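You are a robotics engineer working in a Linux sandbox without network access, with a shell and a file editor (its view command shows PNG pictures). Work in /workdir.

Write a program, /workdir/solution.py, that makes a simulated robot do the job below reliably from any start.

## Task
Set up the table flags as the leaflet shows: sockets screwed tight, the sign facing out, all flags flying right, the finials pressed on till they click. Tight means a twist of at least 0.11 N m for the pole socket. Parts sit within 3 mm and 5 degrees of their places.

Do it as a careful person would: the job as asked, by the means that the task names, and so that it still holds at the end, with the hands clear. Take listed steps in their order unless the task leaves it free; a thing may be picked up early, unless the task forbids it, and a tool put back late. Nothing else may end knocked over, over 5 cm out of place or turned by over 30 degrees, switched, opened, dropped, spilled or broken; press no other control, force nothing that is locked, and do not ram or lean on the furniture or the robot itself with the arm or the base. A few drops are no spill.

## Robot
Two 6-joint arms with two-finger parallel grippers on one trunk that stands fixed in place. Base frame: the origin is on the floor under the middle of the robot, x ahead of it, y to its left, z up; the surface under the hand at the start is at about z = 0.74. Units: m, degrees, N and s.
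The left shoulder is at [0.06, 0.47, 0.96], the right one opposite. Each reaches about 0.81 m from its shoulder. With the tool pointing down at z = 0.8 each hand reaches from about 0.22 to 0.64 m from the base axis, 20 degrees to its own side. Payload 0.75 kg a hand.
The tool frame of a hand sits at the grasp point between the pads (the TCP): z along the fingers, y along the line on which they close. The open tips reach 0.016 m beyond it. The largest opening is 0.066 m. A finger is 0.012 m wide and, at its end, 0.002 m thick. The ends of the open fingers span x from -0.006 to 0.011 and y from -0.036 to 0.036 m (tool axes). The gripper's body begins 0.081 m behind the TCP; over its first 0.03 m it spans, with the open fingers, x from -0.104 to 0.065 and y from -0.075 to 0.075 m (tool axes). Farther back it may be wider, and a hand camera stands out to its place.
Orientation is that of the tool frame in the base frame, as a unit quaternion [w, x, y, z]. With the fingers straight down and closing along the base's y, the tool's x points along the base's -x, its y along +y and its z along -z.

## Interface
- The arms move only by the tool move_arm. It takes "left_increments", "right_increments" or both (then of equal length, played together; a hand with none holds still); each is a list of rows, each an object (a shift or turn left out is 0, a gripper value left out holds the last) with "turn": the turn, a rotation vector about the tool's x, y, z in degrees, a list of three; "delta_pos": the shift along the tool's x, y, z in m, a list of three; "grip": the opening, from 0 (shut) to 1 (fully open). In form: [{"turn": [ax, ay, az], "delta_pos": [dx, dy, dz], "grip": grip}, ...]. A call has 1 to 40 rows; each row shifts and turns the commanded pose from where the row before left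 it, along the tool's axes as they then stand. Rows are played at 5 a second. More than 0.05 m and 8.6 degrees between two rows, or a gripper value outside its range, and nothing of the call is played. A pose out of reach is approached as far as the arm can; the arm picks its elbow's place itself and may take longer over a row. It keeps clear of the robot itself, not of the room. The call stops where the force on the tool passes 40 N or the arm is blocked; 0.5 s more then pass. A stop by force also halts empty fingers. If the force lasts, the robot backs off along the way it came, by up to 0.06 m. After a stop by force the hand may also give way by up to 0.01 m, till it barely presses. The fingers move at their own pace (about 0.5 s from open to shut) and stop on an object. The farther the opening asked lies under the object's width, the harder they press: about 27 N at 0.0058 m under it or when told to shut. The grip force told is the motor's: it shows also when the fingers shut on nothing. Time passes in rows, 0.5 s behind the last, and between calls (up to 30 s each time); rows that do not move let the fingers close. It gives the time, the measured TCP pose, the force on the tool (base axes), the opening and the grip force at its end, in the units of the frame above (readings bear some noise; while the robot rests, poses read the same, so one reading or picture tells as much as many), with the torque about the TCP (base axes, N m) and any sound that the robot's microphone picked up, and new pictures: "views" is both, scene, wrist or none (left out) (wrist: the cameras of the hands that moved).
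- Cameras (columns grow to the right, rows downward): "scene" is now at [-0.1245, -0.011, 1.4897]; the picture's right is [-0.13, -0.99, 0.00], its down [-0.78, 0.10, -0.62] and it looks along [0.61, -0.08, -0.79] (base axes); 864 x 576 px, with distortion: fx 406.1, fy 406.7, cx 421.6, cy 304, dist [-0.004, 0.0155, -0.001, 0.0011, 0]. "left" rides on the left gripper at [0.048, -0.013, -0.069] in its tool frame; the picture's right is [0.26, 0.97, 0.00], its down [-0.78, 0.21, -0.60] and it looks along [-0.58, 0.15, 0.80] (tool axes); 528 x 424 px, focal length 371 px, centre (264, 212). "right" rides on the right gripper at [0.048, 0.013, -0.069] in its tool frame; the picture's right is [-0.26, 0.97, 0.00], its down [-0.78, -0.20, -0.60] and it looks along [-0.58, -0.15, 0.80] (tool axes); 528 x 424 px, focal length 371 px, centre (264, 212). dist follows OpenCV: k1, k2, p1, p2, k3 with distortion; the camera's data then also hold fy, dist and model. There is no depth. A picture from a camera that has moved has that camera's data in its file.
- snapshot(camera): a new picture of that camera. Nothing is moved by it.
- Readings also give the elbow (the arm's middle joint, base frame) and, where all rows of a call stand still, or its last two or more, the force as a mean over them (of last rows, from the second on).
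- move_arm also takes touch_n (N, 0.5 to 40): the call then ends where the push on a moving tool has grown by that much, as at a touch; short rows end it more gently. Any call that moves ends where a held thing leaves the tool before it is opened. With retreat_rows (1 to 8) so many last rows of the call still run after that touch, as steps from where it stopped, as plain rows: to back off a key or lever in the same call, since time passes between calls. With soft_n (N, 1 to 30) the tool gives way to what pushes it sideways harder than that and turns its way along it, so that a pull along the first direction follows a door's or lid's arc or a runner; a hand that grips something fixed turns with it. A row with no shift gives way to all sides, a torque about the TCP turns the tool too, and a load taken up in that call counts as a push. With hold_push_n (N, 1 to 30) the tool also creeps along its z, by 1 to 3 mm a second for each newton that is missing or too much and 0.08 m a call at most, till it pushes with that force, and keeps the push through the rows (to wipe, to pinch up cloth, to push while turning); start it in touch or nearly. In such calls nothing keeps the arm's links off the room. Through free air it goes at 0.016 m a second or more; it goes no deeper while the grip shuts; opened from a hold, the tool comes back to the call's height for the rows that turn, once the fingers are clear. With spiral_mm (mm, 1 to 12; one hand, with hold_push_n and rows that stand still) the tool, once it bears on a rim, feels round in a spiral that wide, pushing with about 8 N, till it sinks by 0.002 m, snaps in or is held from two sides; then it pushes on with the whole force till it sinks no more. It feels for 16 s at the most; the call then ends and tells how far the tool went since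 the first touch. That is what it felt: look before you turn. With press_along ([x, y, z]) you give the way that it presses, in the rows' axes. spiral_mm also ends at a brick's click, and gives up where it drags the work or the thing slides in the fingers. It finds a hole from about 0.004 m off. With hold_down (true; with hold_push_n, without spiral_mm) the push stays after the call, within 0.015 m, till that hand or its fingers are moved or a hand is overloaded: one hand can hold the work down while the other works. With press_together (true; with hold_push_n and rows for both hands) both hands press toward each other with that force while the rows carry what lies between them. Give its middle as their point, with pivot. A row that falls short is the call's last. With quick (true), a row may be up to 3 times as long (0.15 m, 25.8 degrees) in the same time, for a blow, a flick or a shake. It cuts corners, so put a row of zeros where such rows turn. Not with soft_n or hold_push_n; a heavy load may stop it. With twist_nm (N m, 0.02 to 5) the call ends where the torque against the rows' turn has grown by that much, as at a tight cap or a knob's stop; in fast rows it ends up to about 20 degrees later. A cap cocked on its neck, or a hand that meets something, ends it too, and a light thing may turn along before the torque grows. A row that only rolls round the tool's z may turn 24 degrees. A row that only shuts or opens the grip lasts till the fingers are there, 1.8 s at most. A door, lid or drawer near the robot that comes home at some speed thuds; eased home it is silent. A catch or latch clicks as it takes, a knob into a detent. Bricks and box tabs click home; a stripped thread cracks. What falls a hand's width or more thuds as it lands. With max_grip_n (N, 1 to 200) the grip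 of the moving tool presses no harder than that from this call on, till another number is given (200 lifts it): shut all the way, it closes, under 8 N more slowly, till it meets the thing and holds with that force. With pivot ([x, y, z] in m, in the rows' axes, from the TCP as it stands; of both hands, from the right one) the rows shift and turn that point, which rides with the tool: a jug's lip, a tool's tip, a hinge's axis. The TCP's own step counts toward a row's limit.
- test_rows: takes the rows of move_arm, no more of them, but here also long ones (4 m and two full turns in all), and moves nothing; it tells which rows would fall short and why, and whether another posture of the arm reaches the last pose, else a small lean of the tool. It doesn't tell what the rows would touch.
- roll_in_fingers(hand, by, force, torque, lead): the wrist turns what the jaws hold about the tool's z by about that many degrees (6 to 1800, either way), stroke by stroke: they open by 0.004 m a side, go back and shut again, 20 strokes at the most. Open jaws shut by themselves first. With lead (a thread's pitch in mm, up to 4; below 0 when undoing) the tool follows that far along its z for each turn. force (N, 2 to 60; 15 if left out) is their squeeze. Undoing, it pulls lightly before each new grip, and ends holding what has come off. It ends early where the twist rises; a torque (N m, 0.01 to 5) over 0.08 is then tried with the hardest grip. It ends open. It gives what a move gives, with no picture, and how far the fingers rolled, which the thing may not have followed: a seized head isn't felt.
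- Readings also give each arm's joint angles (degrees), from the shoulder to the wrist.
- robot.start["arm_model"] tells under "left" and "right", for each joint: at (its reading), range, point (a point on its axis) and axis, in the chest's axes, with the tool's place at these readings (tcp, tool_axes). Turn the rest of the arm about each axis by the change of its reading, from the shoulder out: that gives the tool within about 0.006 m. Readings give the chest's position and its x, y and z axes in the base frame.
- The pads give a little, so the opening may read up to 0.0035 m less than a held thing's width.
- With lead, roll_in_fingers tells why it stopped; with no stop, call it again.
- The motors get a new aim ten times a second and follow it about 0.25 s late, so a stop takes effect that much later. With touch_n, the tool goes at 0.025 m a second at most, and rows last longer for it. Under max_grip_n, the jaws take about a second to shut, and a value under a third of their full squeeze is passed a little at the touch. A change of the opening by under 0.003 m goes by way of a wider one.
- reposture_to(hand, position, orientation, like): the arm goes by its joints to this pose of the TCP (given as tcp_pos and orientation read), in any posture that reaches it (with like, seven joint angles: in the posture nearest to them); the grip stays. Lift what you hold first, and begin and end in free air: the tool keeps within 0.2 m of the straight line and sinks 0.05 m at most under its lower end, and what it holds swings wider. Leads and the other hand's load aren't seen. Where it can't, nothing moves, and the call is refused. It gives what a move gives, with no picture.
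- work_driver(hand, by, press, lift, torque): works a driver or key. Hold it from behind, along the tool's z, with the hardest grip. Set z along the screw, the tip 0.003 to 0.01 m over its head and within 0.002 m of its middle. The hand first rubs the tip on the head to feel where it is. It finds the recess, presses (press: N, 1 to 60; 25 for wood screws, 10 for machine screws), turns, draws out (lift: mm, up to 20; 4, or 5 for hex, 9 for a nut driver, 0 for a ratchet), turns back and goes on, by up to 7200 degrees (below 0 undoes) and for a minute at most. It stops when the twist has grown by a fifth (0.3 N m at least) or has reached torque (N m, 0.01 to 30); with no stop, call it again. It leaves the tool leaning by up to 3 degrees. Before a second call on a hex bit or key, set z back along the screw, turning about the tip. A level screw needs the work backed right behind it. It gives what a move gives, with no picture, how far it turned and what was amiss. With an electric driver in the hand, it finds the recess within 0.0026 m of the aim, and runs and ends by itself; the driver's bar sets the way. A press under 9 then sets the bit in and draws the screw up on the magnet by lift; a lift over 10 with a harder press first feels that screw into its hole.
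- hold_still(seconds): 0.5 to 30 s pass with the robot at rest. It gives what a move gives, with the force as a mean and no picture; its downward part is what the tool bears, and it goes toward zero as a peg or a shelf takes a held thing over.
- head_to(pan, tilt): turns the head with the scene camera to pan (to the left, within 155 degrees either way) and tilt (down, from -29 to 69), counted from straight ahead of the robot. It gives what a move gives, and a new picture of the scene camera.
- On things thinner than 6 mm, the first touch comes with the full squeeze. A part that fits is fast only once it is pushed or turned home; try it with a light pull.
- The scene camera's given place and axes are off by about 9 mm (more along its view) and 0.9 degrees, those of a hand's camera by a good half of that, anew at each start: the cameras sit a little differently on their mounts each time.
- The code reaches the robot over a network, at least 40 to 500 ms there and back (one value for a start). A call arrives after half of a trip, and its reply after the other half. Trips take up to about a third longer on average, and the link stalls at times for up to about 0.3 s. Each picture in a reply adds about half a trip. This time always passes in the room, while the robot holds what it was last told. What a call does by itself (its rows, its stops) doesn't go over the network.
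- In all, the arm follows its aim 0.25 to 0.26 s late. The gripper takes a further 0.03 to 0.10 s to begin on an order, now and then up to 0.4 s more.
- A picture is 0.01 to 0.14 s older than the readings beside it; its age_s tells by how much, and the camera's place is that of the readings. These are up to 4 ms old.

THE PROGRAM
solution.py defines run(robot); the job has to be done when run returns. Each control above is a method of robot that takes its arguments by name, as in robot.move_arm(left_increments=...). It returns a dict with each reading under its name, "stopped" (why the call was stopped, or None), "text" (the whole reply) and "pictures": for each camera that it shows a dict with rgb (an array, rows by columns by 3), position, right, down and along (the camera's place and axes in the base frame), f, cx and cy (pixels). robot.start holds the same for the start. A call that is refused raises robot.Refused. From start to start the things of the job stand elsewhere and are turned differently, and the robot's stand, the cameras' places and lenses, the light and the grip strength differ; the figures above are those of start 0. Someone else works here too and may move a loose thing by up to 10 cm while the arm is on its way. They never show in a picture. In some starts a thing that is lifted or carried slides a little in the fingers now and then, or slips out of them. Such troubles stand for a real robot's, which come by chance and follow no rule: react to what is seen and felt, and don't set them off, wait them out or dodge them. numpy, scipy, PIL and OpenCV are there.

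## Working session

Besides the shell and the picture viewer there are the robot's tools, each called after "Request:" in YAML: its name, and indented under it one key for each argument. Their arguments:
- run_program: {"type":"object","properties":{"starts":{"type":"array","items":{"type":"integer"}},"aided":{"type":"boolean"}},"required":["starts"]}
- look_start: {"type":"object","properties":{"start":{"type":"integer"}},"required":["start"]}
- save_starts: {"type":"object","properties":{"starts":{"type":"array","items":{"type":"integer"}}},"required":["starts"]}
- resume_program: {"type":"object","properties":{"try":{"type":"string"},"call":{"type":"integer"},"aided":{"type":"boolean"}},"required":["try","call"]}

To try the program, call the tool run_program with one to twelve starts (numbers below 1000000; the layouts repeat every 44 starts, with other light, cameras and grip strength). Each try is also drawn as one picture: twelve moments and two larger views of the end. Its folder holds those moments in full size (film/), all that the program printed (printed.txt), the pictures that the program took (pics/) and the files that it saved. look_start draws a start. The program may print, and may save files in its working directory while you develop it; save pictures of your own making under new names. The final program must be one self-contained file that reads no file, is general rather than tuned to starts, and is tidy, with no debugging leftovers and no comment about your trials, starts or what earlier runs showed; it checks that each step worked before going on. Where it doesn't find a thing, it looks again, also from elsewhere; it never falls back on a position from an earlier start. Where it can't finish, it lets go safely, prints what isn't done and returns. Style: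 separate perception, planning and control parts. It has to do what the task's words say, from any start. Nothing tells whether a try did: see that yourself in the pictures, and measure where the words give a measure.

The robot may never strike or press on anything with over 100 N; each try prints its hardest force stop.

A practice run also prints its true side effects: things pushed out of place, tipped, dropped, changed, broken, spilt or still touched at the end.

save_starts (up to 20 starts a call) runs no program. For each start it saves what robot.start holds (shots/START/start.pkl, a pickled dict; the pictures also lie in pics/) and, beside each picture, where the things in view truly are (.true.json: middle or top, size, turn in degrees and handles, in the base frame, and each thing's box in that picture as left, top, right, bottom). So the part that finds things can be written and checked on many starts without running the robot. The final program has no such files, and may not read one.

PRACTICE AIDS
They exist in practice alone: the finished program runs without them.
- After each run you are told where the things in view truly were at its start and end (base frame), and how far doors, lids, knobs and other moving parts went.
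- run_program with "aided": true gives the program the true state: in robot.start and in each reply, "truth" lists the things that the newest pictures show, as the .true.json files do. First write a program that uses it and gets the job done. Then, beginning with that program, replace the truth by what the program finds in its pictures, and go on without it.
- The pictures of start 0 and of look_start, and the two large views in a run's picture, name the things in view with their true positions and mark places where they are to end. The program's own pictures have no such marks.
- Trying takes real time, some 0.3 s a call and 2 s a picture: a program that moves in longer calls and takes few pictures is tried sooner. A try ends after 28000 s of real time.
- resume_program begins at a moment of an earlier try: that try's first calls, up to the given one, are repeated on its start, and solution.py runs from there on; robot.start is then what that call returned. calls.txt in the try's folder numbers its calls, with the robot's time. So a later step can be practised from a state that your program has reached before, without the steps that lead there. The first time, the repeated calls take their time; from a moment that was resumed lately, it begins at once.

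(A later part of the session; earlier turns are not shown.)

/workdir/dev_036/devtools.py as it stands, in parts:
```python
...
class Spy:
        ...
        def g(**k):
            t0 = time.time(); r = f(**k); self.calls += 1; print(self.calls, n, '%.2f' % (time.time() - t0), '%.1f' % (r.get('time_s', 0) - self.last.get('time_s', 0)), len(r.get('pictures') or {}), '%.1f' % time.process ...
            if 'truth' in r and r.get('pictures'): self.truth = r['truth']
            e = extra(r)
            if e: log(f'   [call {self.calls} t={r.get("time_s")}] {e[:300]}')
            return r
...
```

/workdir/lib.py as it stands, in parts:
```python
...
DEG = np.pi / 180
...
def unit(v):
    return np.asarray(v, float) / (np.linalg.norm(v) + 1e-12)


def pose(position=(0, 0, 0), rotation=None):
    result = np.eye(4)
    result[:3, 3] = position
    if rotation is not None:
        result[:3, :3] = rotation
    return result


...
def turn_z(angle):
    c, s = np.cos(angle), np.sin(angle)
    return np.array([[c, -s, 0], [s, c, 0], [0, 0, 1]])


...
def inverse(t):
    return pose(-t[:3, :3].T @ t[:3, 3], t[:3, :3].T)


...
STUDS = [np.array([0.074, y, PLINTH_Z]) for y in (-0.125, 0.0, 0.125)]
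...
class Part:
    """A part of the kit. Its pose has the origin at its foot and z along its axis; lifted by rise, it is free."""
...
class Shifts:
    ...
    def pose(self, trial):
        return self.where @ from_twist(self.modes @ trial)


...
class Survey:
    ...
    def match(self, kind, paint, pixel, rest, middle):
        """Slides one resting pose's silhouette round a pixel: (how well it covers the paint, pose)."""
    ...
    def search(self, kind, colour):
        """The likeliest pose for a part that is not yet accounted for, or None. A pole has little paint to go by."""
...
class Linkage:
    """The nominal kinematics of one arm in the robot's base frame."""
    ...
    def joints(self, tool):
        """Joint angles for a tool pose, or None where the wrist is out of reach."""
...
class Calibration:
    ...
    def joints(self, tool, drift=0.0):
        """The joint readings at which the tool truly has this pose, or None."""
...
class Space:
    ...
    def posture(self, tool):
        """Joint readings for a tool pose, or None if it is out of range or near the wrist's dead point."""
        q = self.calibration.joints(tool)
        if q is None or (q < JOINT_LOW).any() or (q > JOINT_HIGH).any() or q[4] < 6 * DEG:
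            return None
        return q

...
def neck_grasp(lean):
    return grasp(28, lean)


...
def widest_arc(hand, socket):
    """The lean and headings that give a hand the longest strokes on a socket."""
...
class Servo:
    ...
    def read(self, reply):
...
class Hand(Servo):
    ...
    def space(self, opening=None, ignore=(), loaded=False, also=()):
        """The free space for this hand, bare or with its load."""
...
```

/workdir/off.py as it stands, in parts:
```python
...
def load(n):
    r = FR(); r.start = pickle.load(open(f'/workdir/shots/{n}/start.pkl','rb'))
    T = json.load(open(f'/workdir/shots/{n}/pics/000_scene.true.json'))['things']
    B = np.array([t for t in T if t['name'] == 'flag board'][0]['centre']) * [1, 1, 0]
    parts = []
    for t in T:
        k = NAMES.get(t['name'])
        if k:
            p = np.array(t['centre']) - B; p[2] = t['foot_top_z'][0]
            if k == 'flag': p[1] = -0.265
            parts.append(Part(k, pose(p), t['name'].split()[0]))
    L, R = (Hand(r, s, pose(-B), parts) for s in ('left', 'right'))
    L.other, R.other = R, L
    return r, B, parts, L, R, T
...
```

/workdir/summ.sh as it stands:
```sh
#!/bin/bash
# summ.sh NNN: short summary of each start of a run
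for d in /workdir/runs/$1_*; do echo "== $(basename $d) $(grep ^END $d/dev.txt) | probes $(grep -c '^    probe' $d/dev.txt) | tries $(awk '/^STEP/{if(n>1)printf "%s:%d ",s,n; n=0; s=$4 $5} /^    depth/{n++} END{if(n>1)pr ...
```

Request:
run_program:
  starts: [904,472,90,6,27,16]
  aided: true

```text
start 904: the program ran to its end; ended at 2118 s after 1236 calls; force stops 1, the hardest at 40 N; side effects: none; picture: runs/044_start904/film.png
truly, at the start (base frame, m): flag pole middle [0.588, 0.18, 0.839], turned -90.0 degrees; teal flag middle [0.438, -0.367, 0.784], turned -90.0 degrees; flag pole middle [0.588, 0.242, 0.839], turned -90.0 degrees; orange flag middle [0.588, -0.368, 0.784], turned -90.0 degrees; flag pole middle [0.588, 0.304, 0.839], turned -90.0 degrees; purple flag middle [0.513, -0.368, 0.784], turned -90.0 degrees; welcome sign middle [0.403, -0.13, 0.766], turned -90.0 degrees; pole socket middle [0.499, 0.187, 0.77], turned -128.0 degrees; ball finial middle [0.411, 0.138, 0.763], turned 59.0 degrees; pole socket middle [0.481, 0.234, 0.77], turned -177.0 degrees; ball finial middle [0.305, 0.241, 0.754], turned -47.0 degrees; pole socket middle [0.442, 0.306, 0.77], turned -86.0 degrees; ball finial middle [0.365, 0.404, 0.754], turned 64.0 degrees; flag board middle [0.488, -0.05, 0.759], turned -90.0 degrees; flag plinth middle [0.548, -0.05, 0.765], turned -90.0 degrees
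truly, at the end (base frame, m): flag pole middle [0.55, -0.178, 0.876], turned 77.0 degrees; teal flag middle [0.561, 0.018, 0.916], turned -91.0 degrees; flag pole middle [0.556, -0.052, 0.876], turned -165.0 degrees; orange flag middle [0.554, -0.106, 0.916], turned -93.0 degrees; flag pole middle [0.562, 0.072, 0.876], turned -58.0 degrees; purple flag middle [0.547, -0.231, 0.916], turned -93.0 degrees; welcome sign middle [0.512, -0.049, 0.788], turned -92.0 degrees; pole socket middle [0.551, -0.175, 0.792], turned -165.0 degrees; ball finial middle [0.55, -0.181, 0.973], turned 31.0 degrees; pole socket middle [0.556, -0.051, 0.792], turned -145.0 degrees; ball finial middle [0.556, -0.055, 0.973], turned 17.0 degrees; pole socket middle [0.562, 0.074, 0.792], turned -56.0 degrees; ball finial middle [0.562, 0.069, 0.973], turned 113.0 degrees
screwing the middle socket tight: test shove

start 472: the program ran to its end; ended at 1726 s after 1081 calls; force stops 1, the hardest at 40 N; side effects: none; picture: runs/044_start472/film.png
truly, at the start (base frame, m): flag pole middle [0.538, 0.13, 0.839], turned -90.0 degrees; teal flag middle [0.388, -0.417, 0.784], turned -90.0 degrees; flag pole middle [0.538, 0.192, 0.839], turned -90.0 degrees; orange flag middle [0.538, -0.418, 0.784], turned -90.0 degrees; flag pole middle [0.538, 0.254, 0.839], turned -90.0 degrees; purple flag middle [0.463, -0.417, 0.784], turned -90.0 degrees; welcome sign middle [0.353, -0.18, 0.766], turned -90.0 degrees; pole socket middle [0.486, 0.108, 0.77], turned -180.0 degrees; ball finial middle [0.34, 0.169, 0.763], turned 54.0 degrees; pole socket middle [0.415, 0.205, 0.77], turned -139.0 degrees; ball finial middle [0.3, 0.199, 0.763], turned 139.0 degrees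; pole socket middle [0.395, 0.285, 0.77], turned -116.0 degrees; ball finial middle [0.287, 0.246, 0.763], turned 91.0 degrees; flag board middle [0.438, -0.1, 0.759], turned -90.0 degrees; flag plinth middle [0.498, -0.1, 0.765], turned -90.0 degrees; flag leaflet middle [0.741, -0.118, 0.873], turned -98.0 degrees
truly, at the end (base frame, m): flag pole middle [0.51, -0.227, 0.876], turned -121.0 degrees; teal flag middle [0.511, -0.03, 0.916], turned -91.0 degrees; flag pole middle [0.511, -0.102, 0.876], turned 171.0 degrees; orange flag middle [0.509, -0.156, 0.915], turned -91.0 degrees; flag pole middle [0.512, 0.023, 0.876], turned -70.0 degrees; purple flag middle [0.51, -0.28, 0.916], turned -90.0 degrees; welcome sign middle [0.467, -0.1, 0.788], turned -91.0 degrees; pole socket middle [0.51, -0.225, 0.792], turned 79.0 degrees; ball finial middle [0.51, -0.229, 0.973], turned 14.0 degrees; pole socket middle [0.511, -0.1, 0.792], turned -69.0 degrees; ball finial middle [0.511, -0.106, 0.973], turned 68.0 degrees; pole socket middle [0.512, 0.025, 0.792], turned -84.0 degrees; ball finial middle [0.512, 0.021, 0.973], turned 163.0 degrees
screwing the middle socket tight: test shove

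start 90: the program ran to its end; ended at 1935 s after 1072 calls; force stops 0; side effects: none; picture: runs/044_start90/film.png
truly, at the start (base frame, m): flag pole middle [0.488, 0.28, 0.839], turned -90.0 degrees; teal flag middle [0.338, -0.267, 0.784], turned -90.0 degrees; flag pole middle [0.488, 0.342, 0.839], turned -90.0 degrees; orange flag middle [0.488, -0.267, 0.784], turned -90.0 degrees; flag pole middle [0.488, 0.404, 0.839], turned -90.0 degrees; purple flag middle [0.413, -0.267, 0.784], turned -90.0 degrees; welcome sign middle [0.303, -0.03, 0.766], turned -90.0 degrees; pole socket middle [0.448, 0.262, 0.77], turned 43.0 degrees; ball finial middle [0.303, 0.28, 0.763], turned -90.0 degrees; pole socket middle [0.421, 0.345, 0.77], turned 86.0 degrees; ball finial middle [0.335, 0.314, 0.763], turned -51.0 degrees; pole socket middle [0.454, 0.514, 0.761], turned -141.0 degrees; ball finial middle [0.335, 0.44, 0.763], turned 103.0 degrees; flag board middle [0.388, 0.05, 0.759], turned -90.0 degrees; flag plinth middle [0.448, 0.05, 0.765], turned -90.0 degrees; flag leaflet middle [0.712, 0.102, 0.873], turned -82.0 degrees
truly, at the end (base frame, m): flag pole middle [0.46, -0.078, 0.876], turned -157.0 degrees; teal flag middle [0.461, 0.118, 0.916], turned -91.0 degrees; flag pole middle [0.46, 0.047, 0.876], turned -111.0 degrees; orange flag middle [0.459, -0.007, 0.916], turned -91.0 degrees; flag pole middle [0.462, 0.172, 0.876], turned -125.0 degrees; purple flag middle [0.459, -0.131, 0.916], turned -91.0 degrees; welcome sign middle [0.418, 0.049, 0.788], turned -91.0 degrees; pole socket middle [0.46, -0.076, 0.792], turned -28.0 degrees; ball finial middle [0.46, -0.08, 0.973], turned 150.0 degrees; pole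 socket middle [0.463, 0.174, 0.792], turned 52.0 degrees; ball finial middle [0.459, 0.044, 0.973], turned -141.0 degrees; pole socket middle [0.461, 0.049, 0.792], turned 129.0 degrees; ball finial middle [0.461, 0.169, 0.973], turned -3.0 degrees; white lead middle [0.494, -0.54, 0.743]; white plug middle [0.585, -0.504, 0.747], turned -90.0 degrees
screwing the right socket tight: test shove

start 6: the program ran to its end; ended at 1715 s after 1122 calls; force stops 1, the hardest at 40 N; side effects: none; picture: runs/044_start6/film.png
truly, at the start (base frame, m): flag pole middle [0.588, 0.18, 0.839], turned -90.0 degrees; teal flag middle [0.438, -0.367, 0.784], turned -90.0 degrees; flag pole middle [0.588, 0.242, 0.839], turned -90.0 degrees; orange flag middle [0.588, -0.368, 0.784], turned -90.0 degrees; flag pole middle [0.588, 0.304, 0.839], turned -90.0 degrees; purple flag middle [0.513, -0.368, 0.784], turned -90.0 degrees; welcome sign middle [0.403, -0.13, 0.766], turned -90.0 degrees; pole socket middle [0.461, 0.188, 0.77], turned 39.0 degrees; ball finial middle [0.33, 0.169, 0.763], turned 132.0 degrees; pole socket middle [0.503, 0.263, 0.77], turned 42.0 degrees; ball finial middle [0.443, 0.232, 0.763], turned -23.0 degrees; pole socket middle [0.519, 0.317, 0.77], turned -113.0 degrees; ball finial middle [0.434, 0.29, 0.763], turned 32.0 degrees; flag board middle [0.488, -0.05, 0.759], turned -90.0 degrees; flag plinth middle [0.548, -0.05, 0.765], turned -90.0 degrees
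truly, at the end (base frame, m): flag pole middle [0.559, -0.175, 0.876], turned 57.0 degrees; teal flag middle [0.564, 0.022, 0.916], turned -93.0 degrees; flag pole middle [0.562, -0.05, 0.876], turned -167.0 degrees; orange flag middle [0.559, -0.103, 0.916], turned -93.0 degrees; flag pole middle [0.566, 0.076, 0.876], turned -7.0 degrees; purple flag middle [0.557, -0.228, 0.915], turned -91.0 degrees; welcome sign middle [0.519, -0.046, 0.788], turned -92.0 degrees; pole socket middle [0.559, -0.172, 0.792], turned -33.0 degrees; ball finial middle [0.558, -0.178, 0.973], turned 111.0 degrees; pole socket middle [0.563, -0.047, 0.792], turned -47.0 degrees; ball finial middle [0.566, 0.073, 0.973], turned -163.0 degrees; pole socket middle [0.567, 0.078, 0.792], turned -153.0 degrees; ball finial middle [0.562, -0.053, 0.973], turned 82.0 degrees
screwing the middle socket tight: test shove

start 27: the program ran to its end; ended at 1834 s after 1192 calls; force stops 0; side effects: none; picture: runs/044_start27/film.png
truly, at the start (base frame, m): flag pole middle [0.588, 0.23, 0.839], turned -90.0 degrees; teal flag middle [0.438, -0.317, 0.784], turned -90.0 degrees; flag pole middle [0.588, 0.292, 0.839], turned -90.0 degrees; orange flag middle [0.588, -0.318, 0.784], turned -90.0 degrees; flag pole middle [0.588, 0.354, 0.839], turned -90.0 degrees; purple flag middle [0.513, -0.318, 0.784], turned -90.0 degrees; welcome sign middle [0.403, -0.08, 0.766], turned -90.0 degrees; pole socket middle [0.498, 0.247, 0.77], turned 86.0 degrees; ball finial middle [0.427, 0.255, 0.763], turned -155.0 degrees; pole socket middle [0.549, 0.306, 0.77], turned -123.0 degrees; ball finial middle [0.358, 0.283, 0.763], turned -113.0 degrees; pole socket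 middle [0.404, 0.435, 0.761], turned 105.0 degrees; ball finial middle [0.391, 0.336, 0.763], turned 102.0 degrees; flag board middle [0.488, 0.0, 0.759], turned -90.0 degrees; flag plinth middle [0.548, 0.0, 0.765], turned -90.0 degrees
truly, at the end (base frame, m): flag pole middle [0.559, -0.128, 0.876], turned 117.0 degrees; teal flag middle [0.56, 0.069, 0.916], turned -91.0 degrees; flag pole middle [0.561, -0.003, 0.876], turned -175.0 degrees; orange flag middle [0.561, -0.057, 0.916], turned -90.0 degrees; flag pole middle [0.561, 0.122, 0.876], turned -142.0 degrees; purple flag middle [0.56, -0.182, 0.916], turned -89.0 degrees; welcome sign middle [0.516, -0.001, 0.788], turned -90.0 degrees; pole socket middle [0.559, -0.126, 0.792], turned 31.0 degrees; ball finial middle [0.559, -0.131, 0.973], turned -175.0 degrees; pole socket middle [0.56, -0.001, 0.792], turned 157.0 degrees; ball finial middle [0.562, -0.006, 0.973], turned 144.0 degrees; pole socket middle [0.561, 0.124, 0.792], turned 23.0 degrees; ball finial middle [0.561, 0.12, 0.973], turned 123.0 degrees
screwing the right socket tight: test shove

start 16: the program ran to its end; ended at 1739 s after 1056 calls; force stops 1, the hardest at 40 N; side effects: none; picture: runs/044_start16/film.png
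truly, at the start (base frame, m): flag pole middle [0.538, 0.08, 0.839], turned -90.0 degrees; teal flag middle [0.388, -0.467, 0.784], turned -90.0 degrees; flag pole middle [0.538, 0.142, 0.839], turned -90.0 degrees; orange flag middle [0.538, -0.468, 0.784], turned -90.0 degrees; flag pole middle [0.538, 0.204, 0.839], turned -90.0 degrees; purple flag middle [0.463, -0.467, 0.784], turned -90.0 degrees; welcome sign middle [0.353, -0.23, 0.766], turned -90.0 degrees; pole socket middle [0.436, 0.052, 0.77], turned -113.0 degrees; ball finial middle [0.295, 0.072, 0.763], turned -25.0 degrees; pole socket middle [0.471, 0.148, 0.77], turned 21.0 degrees; ball finial middle [0.297, 0.159, 0.763], turned 138.0 degrees; pole socket middle [0.455, 0.304, 0.752], turned -7.0 degrees; ball finial middle [0.369, 0.179, 0.763], turned 163.0 degrees; flag board middle [0.438, -0.15, 0.759], turned -90.0 degrees; flag plinth middle [0.498, -0.15, 0.765], turned -90.0 degrees
truly, at the end (base frame, m): flag pole middle [0.51, -0.277, 0.876], turned -171.0 degrees; teal flag middle [0.507, -0.081, 0.916], turned -92.0 degrees; flag pole middle [0.51, -0.152, 0.876], turned 168.0 degrees; orange flag middle [0.51, -0.205, 0.916], turned -90.0 degrees; flag pole middle [0.509, -0.028, 0.876], turned -4.0 degrees; purple flag middle [0.511, -0.33, 0.916], turned -89.0 degrees; welcome sign middle [0.466, -0.151, 0.788], turned -90.0 degrees; pole socket middle [0.51, -0.275, 0.792], turned -162.0 degrees; ball finial middle [0.51, -0.28, 0.973], turned -44.0 degrees; pole socket middle [0.51, -0.15, 0.792], turned 62.0 degrees; ball finial middle [0.51, -0.154, 0.973], turned 98.0 degrees; pole socket middle [0.51, -0.025, 0.792], turned -65.0 degrees; ball finial middle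 [0.508, -0.031, 0.973], turned -118.0 degrees
screwing the left socket tight: test shove
```

```bash
cd /workdir; for d in runs/044_*; do echo "== $d"; grep -E "TEST|SHOVE|shove|dragged|SETBACK|stopped|mount 0" $d/dev.txt | grep -v "torque grew" | cut -c1-220; done; ./summ.sh 044
```

```text
== runs/044_start16
left mount 0.76 [ 54.1 -12.9 -72.9]
right mount 0.86 [ 38.9  14.1 -61.6]
dragged
TEST SHOVE 2 82.7 ('[ 71 124 792] -5 0', (array([58., -1.]), -90.0))
   [call 495 t=877.3] stops so far: 1, the hardest at 40 N | stopped in row 7 (right hand): the force on the tool passed its limit at 40 N (the readings are from after the stop); the commanded pose is now the measured on
TEST SHOVED ('[ 72 125 792] 8 0', (array([58.,  0.]), -90.0))
SETBACK test shove
  shove 0.94 [[0.7, -0.1, -0.0], [0.5, -0.1, -0.0], [0.2, -0.1, -0.0]]
SHOVE None true []
== runs/044_start27
left mount 0.89 [ 43.7 -17.4 -63.5]
right mount 0.71 [ 52.8  10.7 -72.6]
dragged
TEST SHOVE 0 324.2 ('[  72 -126  792] 98 0', (array([59., -1.]), -91.0))
TEST SHOVED ('[  72 -126  792] 109 0', (array([59., -1.]), -90.0))
SETBACK test shove
  shove 0.91 [[-0.5, -0.4, -0.0], [0.3, -0.4, -0.0], [1.1, -0.4, -0.0]]
SHOVE None true []
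== runs/044_start472
left mount 0.68 [ 52.5 -16.3 -83.7]
right mount 0.81 [ 43.8   6.3 -64.5]
TEST SHOVE 1 40.5 ('[ 73  -1 792] -18 0', (array([59., -1.]), -90.0))
   [call 287 t=528.4] stops so far: 1, the hardest at 40 N | stopped in row 6 (right hand): the force on the tool passed its limit at 40 N (the readings are from after the stop); the commanded pose is now the measured on
TEST SHOVED ('[ 73  -1 792] -32 0', (array([59., -1.]), -90.0))
SETBACK test shove
  shove 0.92 [[-0.6, 0.1, 0.0], [-0.3, 0.1, 0.0], [0.0, 0.1, 0.0]]
SHOVE None true []
== runs/044_start6
left mount 0.73 [ 58.4 -12.9 -79.7]
right mount 0.68 [ 50.5  16.6 -77.8]
dragged
dragged
TEST SHOVE 1 39.0 ('[ 70  -2 792] 0 0', (array([55., -1.]), -92.0))
   [call 328 t=553.3] stops so far: 1, the hardest at 40 N | stopped in row 6 (right hand): the force on the tool passed its limit at 40 N (the readings are from after the stop); the commanded pose is now the measured on
TEST SHOVED ('[ 75   3 792] 3 0', (array([61.,  3.]), -92.0))
SETBACK test shove
  shove 0.92 [[-3.4, 2.0, -0.0], [0.5, 1.9, -0.0], [4.5, 1.9, -0.0]]
SHOVE None true []
dragged
== runs/044_start90
left mount 0.73 [ 57.7 -15.8 -79.3]
right mount 0.74 [ 43.7   9.7 -71.6]
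dragged
TEST SHOVE 0 330.1 ('[  71 -126  792] 16 0', (array([59., -1.]), -91.0))
TEST SHOVED ('[  71 -126  792] 17 0', (array([59., -1.]), -91.0))
SETBACK test shove
  shove 0.84 [[-1.0, -0.0, -0.0], [-0.2, -0.0, -0.0], [0.6, -0.1, -0.0]]
SHOVE None true []
dragged
== runs/044_start904
left mount 0.80 [ 44.6 -10.6 -70.3]
right mount 0.82 [ 51.1  15.1 -67. ]
dragged
dragged
TEST SHOVE 1 39.0 ('[ 67  -3 792] -104 0', (array([53., -2.]), -93.0))
   [call 330 t=633.5] stops so far: 1, the hardest at 40 N | stopped in row 6 (right hand): the force on the tool passed its limit at 40 N (the readings are from after the stop); the commanded pose is now the measured on
TEST SHOVED ('[ 69  -1 792] -107 0', (array([55.,  0.]), -93.0))
SETBACK test shove
  shove 0.90 [[-8.9, 0.3, -0.0], [-3.5, 0.2, -0.0], [1.9, 0.1, -0.0]]
SHOVE (array([-3.5,  0.8, -0. ]), np.float64(-2.5)) true []
left mount 0.76 [ 44.6 -10.7 -70.8]
right mount 0.83 [ 51.   15.  -67.1]
== 044_start16 END 1056 1738.4 | probes 1 | tries middlesocket:4  | yaw 0.8 -0.3 -1.5 
== 044_start27 END 1192 1834.1 | probes 1 | tries rightsocket:2  | yaw 1.1 3.3 -0.6 1.2 0.0 -0.9 
== 044_start472 END 1081 1725.8 | probes 2 | tries  | yaw 0.3 -1.0 -2.3 0.1 -0.6 0.1 
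== 044_start6 END 1122 1715.0 | probes 4 | tries  | yaw 0.3 -0.9 -1.0 
== 044_start90 END 1072 1934.4 | probes 1 | tries  | yaw 1.6 0.3 -3.3 -0.3 0.2 -0.2 
== 044_start904 END 1236 2117.9 | probes 1 | tries  | yaw -1.9 -4.2 2.2 0.1 0.4 1.4 
```

```bash
cd /workdir && grep -E "^(stroke|arc|dragged|STEP|TEST)" runs/044_start904/dev.txt | cut -c1-200 | head -90
```

```text
STEP finding the board 0 0.0
STEP putting the right socket on 40 76.7
STEP screwing the right socket tight 106 179.3
arc right [-100.  100.] 0
stroke [100.  -99.5] total 199.5 0.1 False 18.0 [ 1.4 -0.6 -0.4] 0.19 ('[  72 -126  795] 10 0', (array([59., -1.]), -90.0))
stroke [ 100.3 -100. ] total 399.8 0.1 False 18.2 [ 1.4 -0.5  0.3] 0.14 ('[  72 -126  794] 169 0', (array([59., -1.]), -90.0))
stroke [ 100.3 -100. ] total 600.1 0.1 False 17.8 [ 1.1 -0.6  0.5] 0.16 ('[  72 -126  793] -27 0', (array([59.,  0.]), -90.0))
stroke [ 99.7 -99.5] total 799.3 0.1 False 17.9 [ 2.8 -0.5 -0.3] 0.19 ('[  71 -126  793] 132 0', (array([58., -1.]), -91.0))
dragged
stroke [ 100.3 -100. ] total 999.6 0.1 False 18.2 [ 1.6  0.5 -0.9] 0.16 ('[  69 -126  792] -68 0', (array([57., -1.]), -91.0))
stroke [ 20.4 -19.8] total 1039.9 0.1 False 18.4 [1.1 0.2 0.7] 0.11 ('[  67 -127  792] -109 0', (array([56., -1.]), -92.0))
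stroke [ 16.2 -15.6] total 1071.6 0.15 False 26.8 [2.8 0.3 0.7] 0.17 ('[  62 -128  792] -134 0', (array([53., -2.]), -92.0))
dragged
stroke [ 16.2 -14.6] total 1102.4 0.15 True 26.4 [0.7 0.3 1.5] -0.07 ('[  61 -128  792] -165 0', (array([53., -2.]), -93.0))
stroke [16.  15.2] total 1103.2 0.15 True 26.7 [ 0.5 -0.3  0.8] -0.24 ('[  61 -128  792] -165 0', (array([53., -2.]), -93.0))
stroke [16.1 15.6] total 1103.7 0.15 True 26.9 [ 0.3 -0.1 -0.5] -0.23 ('[  61 -128  792] -165 0', (array([53., -2.]), -93.0))
stroke [16.2 15.2] total 1104.7 0.15 True 26.7 [ 0.4 -0.1 -0.5] -0.2 ('[  61 -128  792] -165 0', (array([53., -2.]), -93.0))
stroke [ 16.  -14.9] total 1135.6 0.15 True 26.7 [-0.3  0.  -0.9] -0.11 ('[  61 -128  792] -165 0', (array([53., -2.]), -93.0))
STEP putting the middle socket on 208 387.9
STEP screwing the middle socket tight 252 458.5
arc right [-50.  60.] 40
stroke [ 59.8 -49.7] total 109.6 0.1 False 18.2 [-0.2 -0.9 -1.1] 0.19 ('[ 67  -3 795] 107 0', (array([53., -2.]), -93.0))
stroke [ 60.1 -50.2] total 219.8 0.1 False 18.0 [-0.1 -1.2 -0. ] 0.19 ('[ 67  -3 794] -1 0', (array([53., -2.]), -93.0))
stroke [ 60.2 -50.1] total 330.1 0.1 False 18.2 [-0.7 -0.7 -0.6] 0.13 ('[ 67  -3 794] -114 0', (array([53., -2.]), -93.0))
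stroke [ 60.  -49.8] total 439.8 0.1 False 18.3 [-0.4 -0.9 -1.6] 0.16 ('[ 67  -3 794] 136 0', (array([53., -2.]), -93.0))
stroke [ 59.9 -49.8] total 549.5 0.1 False 18.0 [ 0.1 -0.8 -0.4] 0.16 ('[ 67  -3 794] 29 0', (array([53., -2.]), -93.0))
stroke [ 60.2 -49.9] total 659.6 0.1 False 18.1 [-0.4 -0.8 -3.3] 0.17 ('[ 67  -3 793] -85 0', (array([53., -2.]), -93.0))
stroke [ 60.1 -49.8] total 769.5 0.1 False 18.5 [-0.8 -1.2 -0.4] 0.21 ('[ 67  -3 793] 166 0', (array([53., -2.]), -93.0))
stroke [ 59.7 -50. ] total 879.2 0.1 False 17.8 [-0.3 -0.9 -0.6] 0.11 ('[ 67  -3 793] 59 0', (array([53., -2.]), -93.0))
stroke [ 60.  -49.8] total 989.0 0.1 False 17.9 [-0.4 -1.  -0.8] 0.19 ('[ 67  -3 792] -54 0', (array([53., -2.]), -93.0))
stroke [ 25.4 -25.5] total 1039.9 0.1 False 18.2 [-0.3 -0.5 -1.1] 0.12 ('[ 67  -3 792] -104 0', (array([53., -2.]), -93.0))
TEST SHOVE 1 39.0 ('[ 67  -3 792] -104 0', (array([53., -2.]), -93.0))
TEST SHOVED ('[ 69  -1 792] -107 0', (array([55.,  0.]), -93.0))
STEP screwing the middle socket tight 337 644.1
arc right [-50.  55.] 40
stroke [ 16.1 -16. ] total 1072.0 0.15 False 26.9 [-0.  -0.4  0.3] 0.23 ('[ 69  -1 792] -139 0', (array([55.,  0.]), -93.0))
stroke [16.  -4.1] total 1092.1 0.15 True 27.2 [-0.2 -0.4 -0.6] -0.22 ('[ 69  -1 792] -145 0', (array([55.,  0.]), -93.0))
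stroke [15.9 14.1] total 1093.9 0.15 True 27.1 [ 0.3 -0.  -0.6] -0.22 ('[ 69  -1 792] -145 0', (array([55.,  0.]), -93.0))
stroke [15.5 13.4] total 1096.0 0.15 True 27.3 [-0. -0.  0.] -0.26 ('[ 69  -1 792] -145 0', (array([55., -1.]), -93.0))
stroke [16.  14.3] total 1097.6 0.15 True 27.1 [-0.1 -0.  -0.2] -0.22 ('[ 69  -1 792] -145 0', (array([55., -1.]), -93.0))
stroke [15.9 14.7] total 1098.9 0.15 True 27.0 [ 0.5  0.1 -0. ] -0.2 ('[ 69  -1 792] -145 0', (array([55., -1.]), -93.0))
STEP putting the left socket on 429 788.4
STEP screwing the left socket tight 473 857.6
arc left [-40.  40.] 20
stroke [ 40.1 -40.1] total 80.2 0.1 False 18.0 [-0.7  1.1  0.8] 0.1 ('[ 75 124 795] -136 0', (array([55., -1.]), -93.0))
stroke [ 40. -40.] total 160.2 0.1 False 18.1 [-0.2  0.4  1.2] 0.06 ('[ 75 124 795] 145 0', (array([55.,  0.]), -93.0))
stroke [ 39.9 -39.9] total 240.0 0.1 False 18.1 [-0.2  1.  -0.4] 0.12 ('[ 75 124 794] 63 0', (array([55.,  0.]), -93.0))
stroke [ 40. -40.] total 320.0 0.1 False 18.1 [-0.2  0.4  0. ] 0.12 ('[ 75 124 794] -17 0', (array([55.,  0.]), -93.0))
stroke [ 39.7 -40.1] total 399.8 0.1 False 17.9 [-0.2  0.4 -0.1] 0.13 ('[ 75 124 794] -95 0', (array([55.,  0.]), -93.0))
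stroke [ 39.9 -39.7] total 479.4 0.1 False 17.9 [-0.2  0.5 -0.4] 0.14 ('[ 75 124 794] -177 0', (array([55.,  0.]), -93.0))
stroke [ 40. -40.] total 559.5 0.1 False 18.5 [ 0.2  1.3 -1. ] 0.08 ('[ 74 124 794] 104 0', (array([54.,  0.]), -93.0))
stroke [ 40.  -40.1] total 639.6 0.1 False 18.0 [0.2 1.9 0.1] 0.12 ('[ 74 124 793] 25 0', (array([54.,  0.]), -93.0))
stroke [ 40.1 -39.9] total 719.6 0.1 False 18.2 [ 0.1  1.3 -2.1] 0.12 ('[ 74 124 793] -57 0', (array([54.,  0.]), -93.0))
stroke [ 40.2 -40. ] total 799.7 0.1 False 18.4 [0.2 1.2 0.7] 0.09 ('[ 74 124 793] -136 0', (array([54.,  0.]), -93.0))
stroke [ 40.1 -40. ] total 879.8 0.1 False 17.9 [ 0.5  1.2 -2.4] 0.12 ('[ 74 124 793] 145 0', (array([54.,  0.]), -93.0))
stroke [ 40.  -39.7] total 959.6 0.1 False 17.9 [ 0.2  0.6 -0.4] 0.12 ('[ 74 124 792] 63 0', (array([54.,  0.]), -93.0))
stroke [ 40.2 -40.4] total 1040.2 0.1 False 18.1 [ 0.5  1.2 -0.1] 0.09 ('[ 74 124 792] -18 0', (array([54.,  0.]), -93.0))
stroke [ 15.9 -14.6] total 1070.6 0.15 True 26.3 [ 0.2  0.9 -2.4] -0.21 ('[ 74 124 792] -51 0', (array([54.,  0.]), -93.0))
stroke [15.9 14.2] total 1072.3 0.15 True 26.9 [ 0.2 -0.  -0.6] -0.05 ('[ 74 124 792] -55 0', (array([54.,  0.]), -93.0))
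stroke [15.8 15.6] total 1072.5 0.15 True 26.5 [-0.1 -0.  -0.6] 0.0 ('[ 74 124 792] -56 0', (array([54.,  0.]), -93.0))
stroke [15.9 15.8] total 1072.6 0.15 True 25.8 [ 0.5 -0.3 -0.1] -0.02 ('[ 74 124 792] -56 0', (array([54.,  0.]), -93.0))
stroke [15.9 15.9] total 1072.6 0.15 True 26.0 [ 0.8 -0.3  1.1] -0.03 ('[ 74 124 792] -56 0', (array([54.,  0.]), -93.0))
STEP putting the sign in 618 1095.4
STEP putting the right pole in 661 1160.1
STEP putting the middle pole in 729 1275.8
STEP putting the left pole in 780 1357.7
STEP putting the right flag on 835 1446.0
STEP putting the middle flag on 894 1540.5
STEP putting the left flag on 943 1623.2
STEP pressing the right finial on 1019 1745.0
STEP pressing the middle finial on 1064 1826.7
STEP pressing the left finial on 1134 1947.6
STEP setting the flags to fly right 1170 2012.6
```

```bash
cd /workdir && grep -E "^(stroke|arc|dragged|STEP|TEST)" runs/044_start6/dev.txt | cut -c1-200 | head -80; sed -n 430,452p dev/p5_skills.py
```

```text
STEP finding the board 0 0.0
STEP putting the right socket on 40 65.7
STEP screwing the right socket tight 99 146.0
arc right [-100.  100.] 0
stroke [100.  -99.9] total 199.9 0.1 False 18.2 [2.1 0.2 1.3] 0.16 ('[  71 -126  795] 154 0', (array([59., -1.]), -91.0))
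stroke [100.  -99.7] total 399.6 0.1 False 18.1 [ 1.7 -0.9 -0.6] 0.11 ('[  72 -125  794] -48 0', (array([59.,  0.]), -90.0))
stroke [100.1 -99.6] total 599.3 0.1 False 18.3 [ 2.2 -0.8 -0.8] 0.14 ('[  72 -126  793] 114 0', (array([59.,  0.]), -91.0))
dragged
stroke [100.1 -99.8] total 799.2 0.1 False 18.0 [2.1 0.3 1.4] 0.16 ('[  69 -126  793] -85 0', (array([57., -1.]), -91.0))
stroke [100.1 -99.8] total 999.1 0.1 False 18.3 [ 1.8 -0.4 -1.3] 0.18 ('[  69 -126  792] 73 0', (array([58., -1.]), -91.0))
stroke [ 20.6 -20. ] total 1039.7 0.1 False 18.4 [ 0.7 -0.   1.3] 0.15 ('[  70 -126  792] 31 0', (array([58., -1.]), -91.0))
stroke [ 16.2 -15.8] total 1071.7 0.15 False 27.3 [ 2.3  0.5 -1.6] 0.14 ('[  66 -126  792] -1 0', (array([56., -1.]), -92.0))
dragged
stroke [ 16.1 -15.2] total 1103.0 0.15 True 26.9 [0.2 0.5 0.5] -0.22 ('[  66 -126  792] -23 0', (array([56., -1.]), -92.0))
stroke [15.9 13. ] total 1106.0 0.15 True 26.3 [-1.  -0.1  0.7] -0.09 ('[  66 -126  792] -27 0', (array([56., -1.]), -92.0))
stroke [16.2  8.3] total 1113.9 0.15 True 26.2 [-0.8  0.   0.2] -0.08 ('[  66 -126  792] -33 0', (array([56., -1.]), -92.0))
stroke [16.1 10. ] total 1120.0 0.15 True 26.9 [0.  0.4 0.1] -0.12 ('[  66 -126  792] -33 0', (array([56., -1.]), -92.0))
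STEP putting the middle socket on 205 346.6
STEP screwing the middle socket tight 245 403.3
arc right [-55.  60.] 40
stroke [ 59.9 -55.1] total 115.1 0.1 False 18.5 [1.6 0.2 2.6] 0.14 ('[ 69  -2 795] -159 0', (array([55., -1.]), -92.0))
stroke [ 60.2 -55.2] total 230.4 0.1 False 18.0 [1.1 0.1 1.5] 0.12 ('[ 69  -2 794] 87 0', (array([55., -1.]), -92.0))
stroke [ 60.1 -55.4] total 346.0 0.1 False 17.9 [1.4 0.3 1.8] 0.16 ('[ 69  -2 794] -30 0', (array([55., -1.]), -92.0))
stroke [ 59.8 -55.5] total 461.3 0.1 False 18.0 [1.  0.4 1.1] 0.07 ('[ 69  -2 794] -146 0', (array([55., -1.]), -92.0))
stroke [ 60.2 -55.2] total 576.7 0.1 False 18.2 [1.8 0.1 2.4] 0.16 ('[ 69  -2 793] 98 0', (array([55., -1.]), -92.0))
stroke [ 60.2 -55.1] total 692.0 0.1 False 18.2 [ 0.8  0.1 -0.4] 0.15 ('[ 69  -2 793] -17 0', (array([55., -1.]), -92.0))
stroke [ 60.1 -55. ] total 807.2 0.1 False 18.1 [ 0.3  0.3 -0.9] 0.12 ('[ 69  -2 793] -133 0', (array([55., -1.]), -92.0))
stroke [ 60.2 -55.1] total 922.5 0.1 False 18.4 [0.9 0.3 0.7] 0.03 ('[ 69  -2 793] 116 0', (array([55., -1.]), -92.0))
stroke [ 60.1 -55.2] total 1037.8 0.1 False 18.1 [1.  0.  0.7] 0.13 ('[ 69  -2 792] -1 0', (array([55., -1.]), -92.0))
TEST SHOVE 1 39.0 ('[ 70  -2 792] 0 0', (array([55., -1.]), -92.0))
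TEST SHOVED ('[ 75   3 792] 3 0', (array([61.,  3.]), -92.0))
STEP screwing the middle socket tight 336 563.1
arc right [-55.  60.] 40
stroke [ 16.2 -16.1] total 1070.1 0.15 False 26.3 [ 1.6 -1.   0.8] 0.14 ('[ 75   3 792] -26 0', (array([61.,  3.]), -92.0))
stroke [ 16.4 -15.4] total 1101.9 0.15 False 26.6 [ 0.3 -1.2  0.2] 0.39 ('[ 75   3 792] -47 0', (array([61.,  3.]), -92.0))
stroke [16.3 15.2] total 1103.0 0.15 True 26.0 [-0.7  0.7 -1. ] -0.1 ('[ 75   3 792] -47 0', (array([61.,  3.]), -92.0))
stroke [16.  15.2] total 1103.8 0.15 True 26.0 [-0.1  1.1  0.7] -0.12 ('[ 74   3 792] -47 0', (array([60.,  4.]), -92.0))
stroke [ 15.9 -16.5] total 1136.2 0.15 False 26.2 [7.4 1.1 2.7] 0.08 ('[ 75   3 792] -47 0', (array([61.,  4.]), -92.0))
dragged
stroke [16.1 15.4] total 1136.9 0.15 True 26.5 [-0.   1.8  0.4] -0.08 ('[ 75   3 792] -47 0', (array([61.,  4.]), -92.0))
STEP putting the left socket on 394 634.6
STEP screwing the left socket tight 433 687.6
arc left [-40.  45.] 20
stroke [ 44.9 -39.7] total 84.7 0.1 False 18.4 [-0.4 -1.5 -1.4] 0.1 ('[ 78 128 795] 161 0', (array([61.,  4.]), -92.0))
stroke [ 45.1 -40. ] total 169.8 0.1 False 18.3 [-0.7 -0.8 -1.9] 0.1 ('[ 78 128 795] 77 0', (array([61.,  4.]), -92.0))
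stroke [ 45. -40.] total 254.8 0.1 False 17.9 [-0.2 -1.2 -0.1] 0.1 ('[ 78 128 794] -6 0', (array([61.,  4.]), -92.0))
stroke [ 45. -40.] total 339.9 0.1 False 18.3 [-0.7 -1.2  0. ] 0.09 ('[ 78 128 794] -92 0', (array([61.,  4.]), -92.0))
stroke [ 45.1 -40.2] total 425.2 0.1 False 18.2 [-0.6 -1.5 -0.5] 0.04 ('[ 78 128 794] 180 0', (array([61.,  4.]), -92.0))
stroke [ 45.1 -39.9] total 510.2 0.1 False 18.0 [-0.6 -1.  -1.1] 0.1 ('[ 78 128 794] 92 0', (array([61.,  4.]), -92.0))
stroke [ 45.1 -40.1] total 595.4 0.1 False 18.5 [-0.6 -1.5 -1.1] 0.11 ('[ 78 128 794] 6 0', (array([61.,  4.]), -92.0))
stroke [ 45.  -39.8] total 680.2 0.1 False 18.4 [-0.4 -1.2 -0.3] 0.1 ('[ 78 128 793] -79 0', (array([61.,  4.]), -92.0))
stroke [ 45.  -40.1] total 765.2 0.1 False 18.1 [-0.7 -1.   0.3] 0.05 ('[ 78 128 793] -162 0', (array([61.,  4.]), -92.0))
stroke [ 45.  -39.9] total 850.1 0.1 False 18.0 [-0.6 -1.3 -0.5] 0.09 ('[ 78 128 793] 115 0', (array([61.,  4.]), -92.0))
stroke [ 45.  -39.8] total 934.9 0.1 False 17.9 [-0.3 -1.5  0.7] 0.11 ('[ 78 128 793] 29 0', (array([61.,  4.]), -92.0))
stroke [ 44.9 -39.8] total 1019.7 0.1 False 17.9 [-0.3 -1.1 -0.7] 0.13 ('[ 78 128 792] -59 0', (array([61.,  4.]), -92.0))
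stroke [ 10.2 -10.2] total 1040.1 0.1 False 18.2 [-0.6  0.6 -0.2] 0.08 ('[ 78 128 792] -79 0', (array([61.,  4.]), -92.0))
stroke [ 15.8 -15.9] total 1071.8 0.15 False 27.4 [-0.1 -0.4 -2.1] 0.11 ('[ 78 128 792] -111 0', (array([61.,  3.]), -92.0))
stroke [ 16.1 -15.7] total 1103.5 0.15 False 27.2 [-0.6 -0.2 -1.4] 0.21 ('[ 78 128 792] -142 0', (array([61.,  3.]), -92.0))
stroke [16. -8.] total 1127.5 0.15 True 26.8 [ 0.6 -0.9  2.2] -0.23 ('[ 78 128 792] -153 0', (array([61.,  3.]), -92.0))
stroke [16.1 -8.4] total 1152.0 0.15 True 27.3 [-0.3 -0.  -0.2] -0.09 ('[ 78 128 792] -153 0', (array([61.,  3.]), -92.0))
stroke [15.9 -8.1] total 1176.0 0.15 True 27.3 [-0.2 -0.3  0.5] -0.17 ('[ 78 128 792] -153 0', (array([61.,  3.]), -92.0))
STEP putting the sign in 566 913.4
STEP putting the right pole in 639 995.3
STEP putting the middle pole in 702 1091.6
STEP putting the left pole in 749 1159.4
STEP putting the right flag on 801 1235.3
STEP putting the middle flag on 855 1311.8
STEP putting the left flag on 917 1395.5
STEP pressing the right finial on 978 1484.7
STEP pressing the middle finial on 1018 1553.3
STEP pressing the left finial on 1060 1619.1
STEP setting the flags to fly right 1101 1681.7

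    def stroke(self, centre, half, step, twist):
        """One grip and turn; True if the twist rose to the limit. A hand that strays may drag the plinth along."""
        hand = self.arc.hand
        centre = np.clip(centre, self.arc.low + half, self.arc.high - half)
        self.sweep(centre + half, 7.5 * DEG)
        hand.settle(self.tool_at(centre + half), tolerance=0.0007)
        start, axis = self.heading(), carry(hand.tool, self.hold.in_hand[:3, 3])
        hand.grip(0)
        width = hand.opening
        if not 0.014 < width < 0.030:
            raise Setback('the fingers missed the socket')
        stopped = not self.sweep(centre - half, step, twist_nm=twist, free=False)
        self.turned += start - self.heading()
        log('stroke', dg([start - self.arc.outward, self.heading() - self.arc.outward]), 'total', dg(self.turned), twist, stopped, mm(width), mm((self.tool_at(self.heading()) - hand.tool)[:3, 3]), hand.reply[hand.side + '_ft_torque'][2], peek(hand, self.stud))  #dev
        dragged = np.hypot(*(carry(hand.tool, self.hold.in_hand[:3, 3]) - axis)[:2]) > 0.0025
        hand.grip(width + 0.011)
        if dragged:
            log('dragged')  #dev
            self.sweep(centre, 7.5 * DEG)
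            hand.calibration.loosen()
            hand.look()
        return stopped
```

```bash
cd /workdir && cat > arcs.py <<'EOF'
from off import *
import sys
seen={}
for n in range(44):
    r,B,parts,L,R,T=load(n)
    key=tuple(B[:2].round(3)); seen.setdefault(key,[]).append(n)
for key in sorted(seen):
    r,B,parts,L,R,T=load(seen[key][0])
    keep=[p for p in parts if p.kind!='socket']; parts[:]=keep
    out=[]
    for k,stud in enumerate(STUDS):
        s=Part('socket',pose(stud),fitted=True); parts.append(s)
        arc=max((widest_arc(h,s) for h in (L,R)),key=lambda a:a.merit)
        sp=arc.hand.space(0.03)
        q=[sp.posture(pose(stud,turn_z(np.clip(arc.outward,arc.low,arc.high)))@inverse(g(arc.lean).in_hand)) for g in (neck_grasp,base_grasp)]
        out.append('%s lean %2d [%4.0f %4.0f] elbow %3.0f %3.0f'%(arc.hand.side[0],arc.lean,(arc.low-arc.outward)/DEG,(arc.high-arc.outward)/DEG,q[0][2]/DEG,q[1][2]/DEG))
    print([float(x) for x in key],' | '.join(out),seen[key],flush=True)
EOF
OMP_NUM_THREADS=1 timeout 570 python3 arcs.py
```

```text
[0.338, 0.0] r lean  0 [-100  100] elbow  81  81 | l lean  0 [-100  100] elbow  36  37 | l lean  0 [-100  100] elbow  81  81 [10]
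[0.388, -0.15] r lean  0 [-100  100] elbow  95  95 | r lean  0 [-100  100] elbow  73  74 | r lean 20 [ -80   80] elbow  68  69 [21]
[0.388, -0.1] r lean  0 [-100  100] elbow  88  88 | r lean  0 [-100  100] elbow  60  61 | l lean 10 [ -75   75] elbow  52  53 [9, 25, 35, 36]
[0.388, -0.05] r lean  0 [-100  100] elbow  79  79 | r lean  0 [-100  100] elbow  41  41 | l lean  0 [-100  100] elbow  52  52 [15]
[0.388, 0.0] r lean  0 [-100  100] elbow  67  68 | l lean 30 [ -70   70] elbow  74  75 | l lean  0 [-100  100] elbow  67  68 [7, 18]
[0.388, 0.05] r lean  0 [-100  100] elbow  52  52 | l lean  0 [-100  100] elbow  41  41 | l lean  0 [-100   95] elbow  79  79 [2, 23]
[0.438, -0.15] r lean  0 [-100  100] elbow  81  81 | r lean  0 [-100  100] elbow  57  57 | r lean 30 [ -60   60] elbow  67  69 [0, 11, 13, 16, 17]
[0.438, -0.1] r lean  0 [-100  100] elbow  73  74 | r lean  0 [-100  100] elbow  38  39 | l lean 20 [ -40   50] elbow  52  53 [19, 31, 32]
[0.438, -0.05] r lean  0 [-100  100] elbow  63  64 | r lean 30 [ -70   70] elbow  74  75 | l lean 10 [ -75   75] elbow  51  52 [12, 22, 28, 30, 37, 41]
[0.438, 0.0] r lean  0 [-100  100] elbow  49  50 | l lean 40 [ -55   55] elbow  72  73 | l lean  0 [-100   95] elbow  49  50 [1, 4, 20, 34]
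[0.438, 0.05] r lean 20 [ -80   80] elbow  68  69 | l lean 30 [ -70   70] elbow  74  75 | l lean 10 [-100  100] elbow  77  78 [3, 26, 38]
[0.488, -0.15] r lean  0 [-100  100] elbow  64  64 | r lean 10 [ -85   85] elbow  54  55 | r lean 40 [ -45   45] elbow  65  66 [5]
[0.488, -0.1] r lean  0 [-100  100] elbow  54  55 | r lean 30 [ -65   65] elbow  72  73 | l lean 40 [ -10   45] elbow  65  66 [43]
[0.488, -0.05] r lean  0 [-100  100] elbow  40  41 | r lean 40 [ -55   55] elbow  71  72 | l lean 20 [ -45   45] elbow  50  51 [6, 24]
[0.488, 0.0] r lean 20 [ -75   75] elbow  64  65 | l lean 40 [ -35   35] elbow  57  59 | l lean 10 [ -65   65] elbow  46  47 [14, 27, 29, 33, 39, 40]
[0.538, -0.05] r lean 30 [ -65   65] elbow  71  72 | r lean 40 [ -30   30] elbow  54  56 | l lean 40 [ -15   40] elbow  61  63 [8, 42]
```

```bash
cd /workdir && cat > creep.py <<'EOF'
import glob,re,sys,json
import numpy as np
from off import *
rows=[]
lk={s:Linkage(s) for s in ('left','right')}
for d in sorted(glob.glob('runs/0[234]*_start*')):
    try: L=open(d+'/dev.txt').read().split('\n')
    except: continue
    n=int(d.split('start')[1])%44
    B=np.array([t for t in json.load(open(f'shots/{n}/pics/000_scene.true.json'))['things'] if t['name']=='flag board'][0]['centre'])*[1,1,0]
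    cur=None; S=[]
    def flush():
        if cur and len(S)>5 and cur.get('lean') is not None:
            a=np.array([s[0] for s in S]); k=cur['k']
            stud=STUDS[k]+B; l=lk[cur['side']]; away=stud-l.shoulder; h=np.arctan2(away[1],away[0])
            q=l.joints(pose(stud,turn_z(h))@inverse(neck_grasp(cur['lean']).in_hand))
            e=np.array([s[1] for s in S]); rad=e[:,:2]@unit(away[:2])
            rows.append((q[2]/DEG if q is not None else 0,d[5:],k,cur['side'][0],cur['lean'],np.linalg.norm(a[-1]-a[0]),(a[-1]-a[0])@unit(away[:2]),rad.max(),rad.min()))
    for l in L:
        if l.startswith('STEP'):
            flush(); S=[]; cur=None
            m=re.match(r'STEP screwing the (\w+) socket',l)
            if m: cur={'k':['right','middle','left'].index(m[1])}
        elif l.startswith('arc') and cur is not None:
            cur['side']=l.split()[1]; cur['lean']=int(l.split()[-1])
        elif l.startswith('TEST'): flush(); S=[]; cur=None
        elif l.startswith('stroke') and cur:
            m=re.search(r"\[\s*(-?[\d.]+)\s+(-?[\d.]+)\s+(-?[\d.]+)\s*\] -?[\d.]+ \('\[\s*(-?\d+)\s+(-?\d+)\s+(\d+)\]",l)
            if m: S.append((np.array([float(m[4]),float(m[5])]),[float(m[i]) for i in (1,2,3)]))
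    flush()
rows.sort()
import collections
for r in rows:
    if r[0]<48 or r[5]>2.5: print('elbow %.0f %s stud %d %s lean %d moved %.1f radial %.1f  err max %.1f min %.1f'%r)
R=np.array([(r[0],r[2]!=1,r[5],r[4]) for r in rows])
for lo,hi in ((0,45),(45,53),(53,60),(60,70),(70,80),(80,100)):
    for end in (0,1):
        m=(R[:,0]>=lo)&(R[:,0]<hi)&(R[:,1]==end)
        if m.any(): print(lo,hi,'end' if end else 'mid',m.sum(),'mean %.1f max %.1f'%(R[m,2].mean(),R[m,2].max()))
EOF
python3 creep.py
```

```text
Traceback (most recent call last):
  File "/workdir/creep.py", line 25, in <module>
    cur['side']=l.split()[1]; cur['lean']=int(l.split()[-1])
                                          ~~~^^^^^^^^^^^^^^^
ValueError: invalid literal for int() with base 10: '0.0'
```

```bash
cd /workdir && sed -i "s/cur\['lean'\]=int(l.split()\[-1\])/cur['lean']=int(float(l.split()[-1]))/" creep.py && python3 creep.py
```

```text
elbow 36 032_start54 stud 1 r lean 0 moved 1.0 radial -0.8  err max 2.7 min -0.6
elbow 36 035_start98 stud 1 l lean 0 moved 1.0 radial 0.8  err max 0.5 min -3.9
elbow 40 026_start6 stud 0 r lean 0 moved 1.4 radial 1.4  err max 1.3 min -4.2
elbow 40 032_start50 stud 0 r lean 0 moved 3.2 radial -3.1  err max 2.1 min -0.8
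elbow 40 035_start112 stud 0 r lean 0 moved 3.2 radial -3.1  err max 2.1 min -0.5
elbow 40 044_start6 stud 0 r lean 0 moved 5.0 radial -4.3  err max 2.2 min -0.9
elbow 40 044_start904 stud 0 r lean 0 moved 11.2 radial -10.5  err max 2.6 min -0.3
elbow 41 032_start59 stud 1 r lean 0 moved 0.0 radial 0.0  err max 0.6 min -0.8
elbow 41 032_start67 stud 1 l lean 0 moved 1.4 radial 1.4  err max 1.6 min -0.4
elbow 41 035_start90 stud 1 l lean 0 moved 1.0 radial 0.7  err max 0.6 min -5.9
elbow 41 044_start90 stud 1 l lean 0 moved 0.0 radial 0.0  err max 0.4 min -1.4
elbow 46 032_start84 stud 2 l lean 10 moved 3.0 radial -2.5  err max 1.1 min -0.7
elbow 51 032_start85 stud 2 l lean 10 moved 5.8 radial -5.7  err max 2.6 min -0.2
elbow 52 044_start90 stud 0 r lean 0 moved 3.2 radial -2.8  err max 2.3 min 0.1
elbow 61 035_start130 stud 2 l lean 40 moved 6.0 radial -4.9  err max 1.0 min -1.3
elbow 79 044_start16 stud 2 r lean 40 moved 3.0 radial -2.1  err max 1.6 min 0.4
0 45 mid 6 mean 0.7 max 1.4
0 45 end 5 mean 4.8 max 11.2
45 53 end 17 mean 1.4 max 5.8
53 60 mid 14 mean 1.0 max 1.4
53 60 end 1 mean 0.0 max 0.0
60 70 mid 4 mean 0.5 max 1.0
60 70 end 20 mean 1.2 max 6.0
70 80 mid 8 mean 0.4 max 1.0
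70 80 end 14 mean 1.0 max 3.0
80 100 end 12 mean 1.1 max 2.0
```

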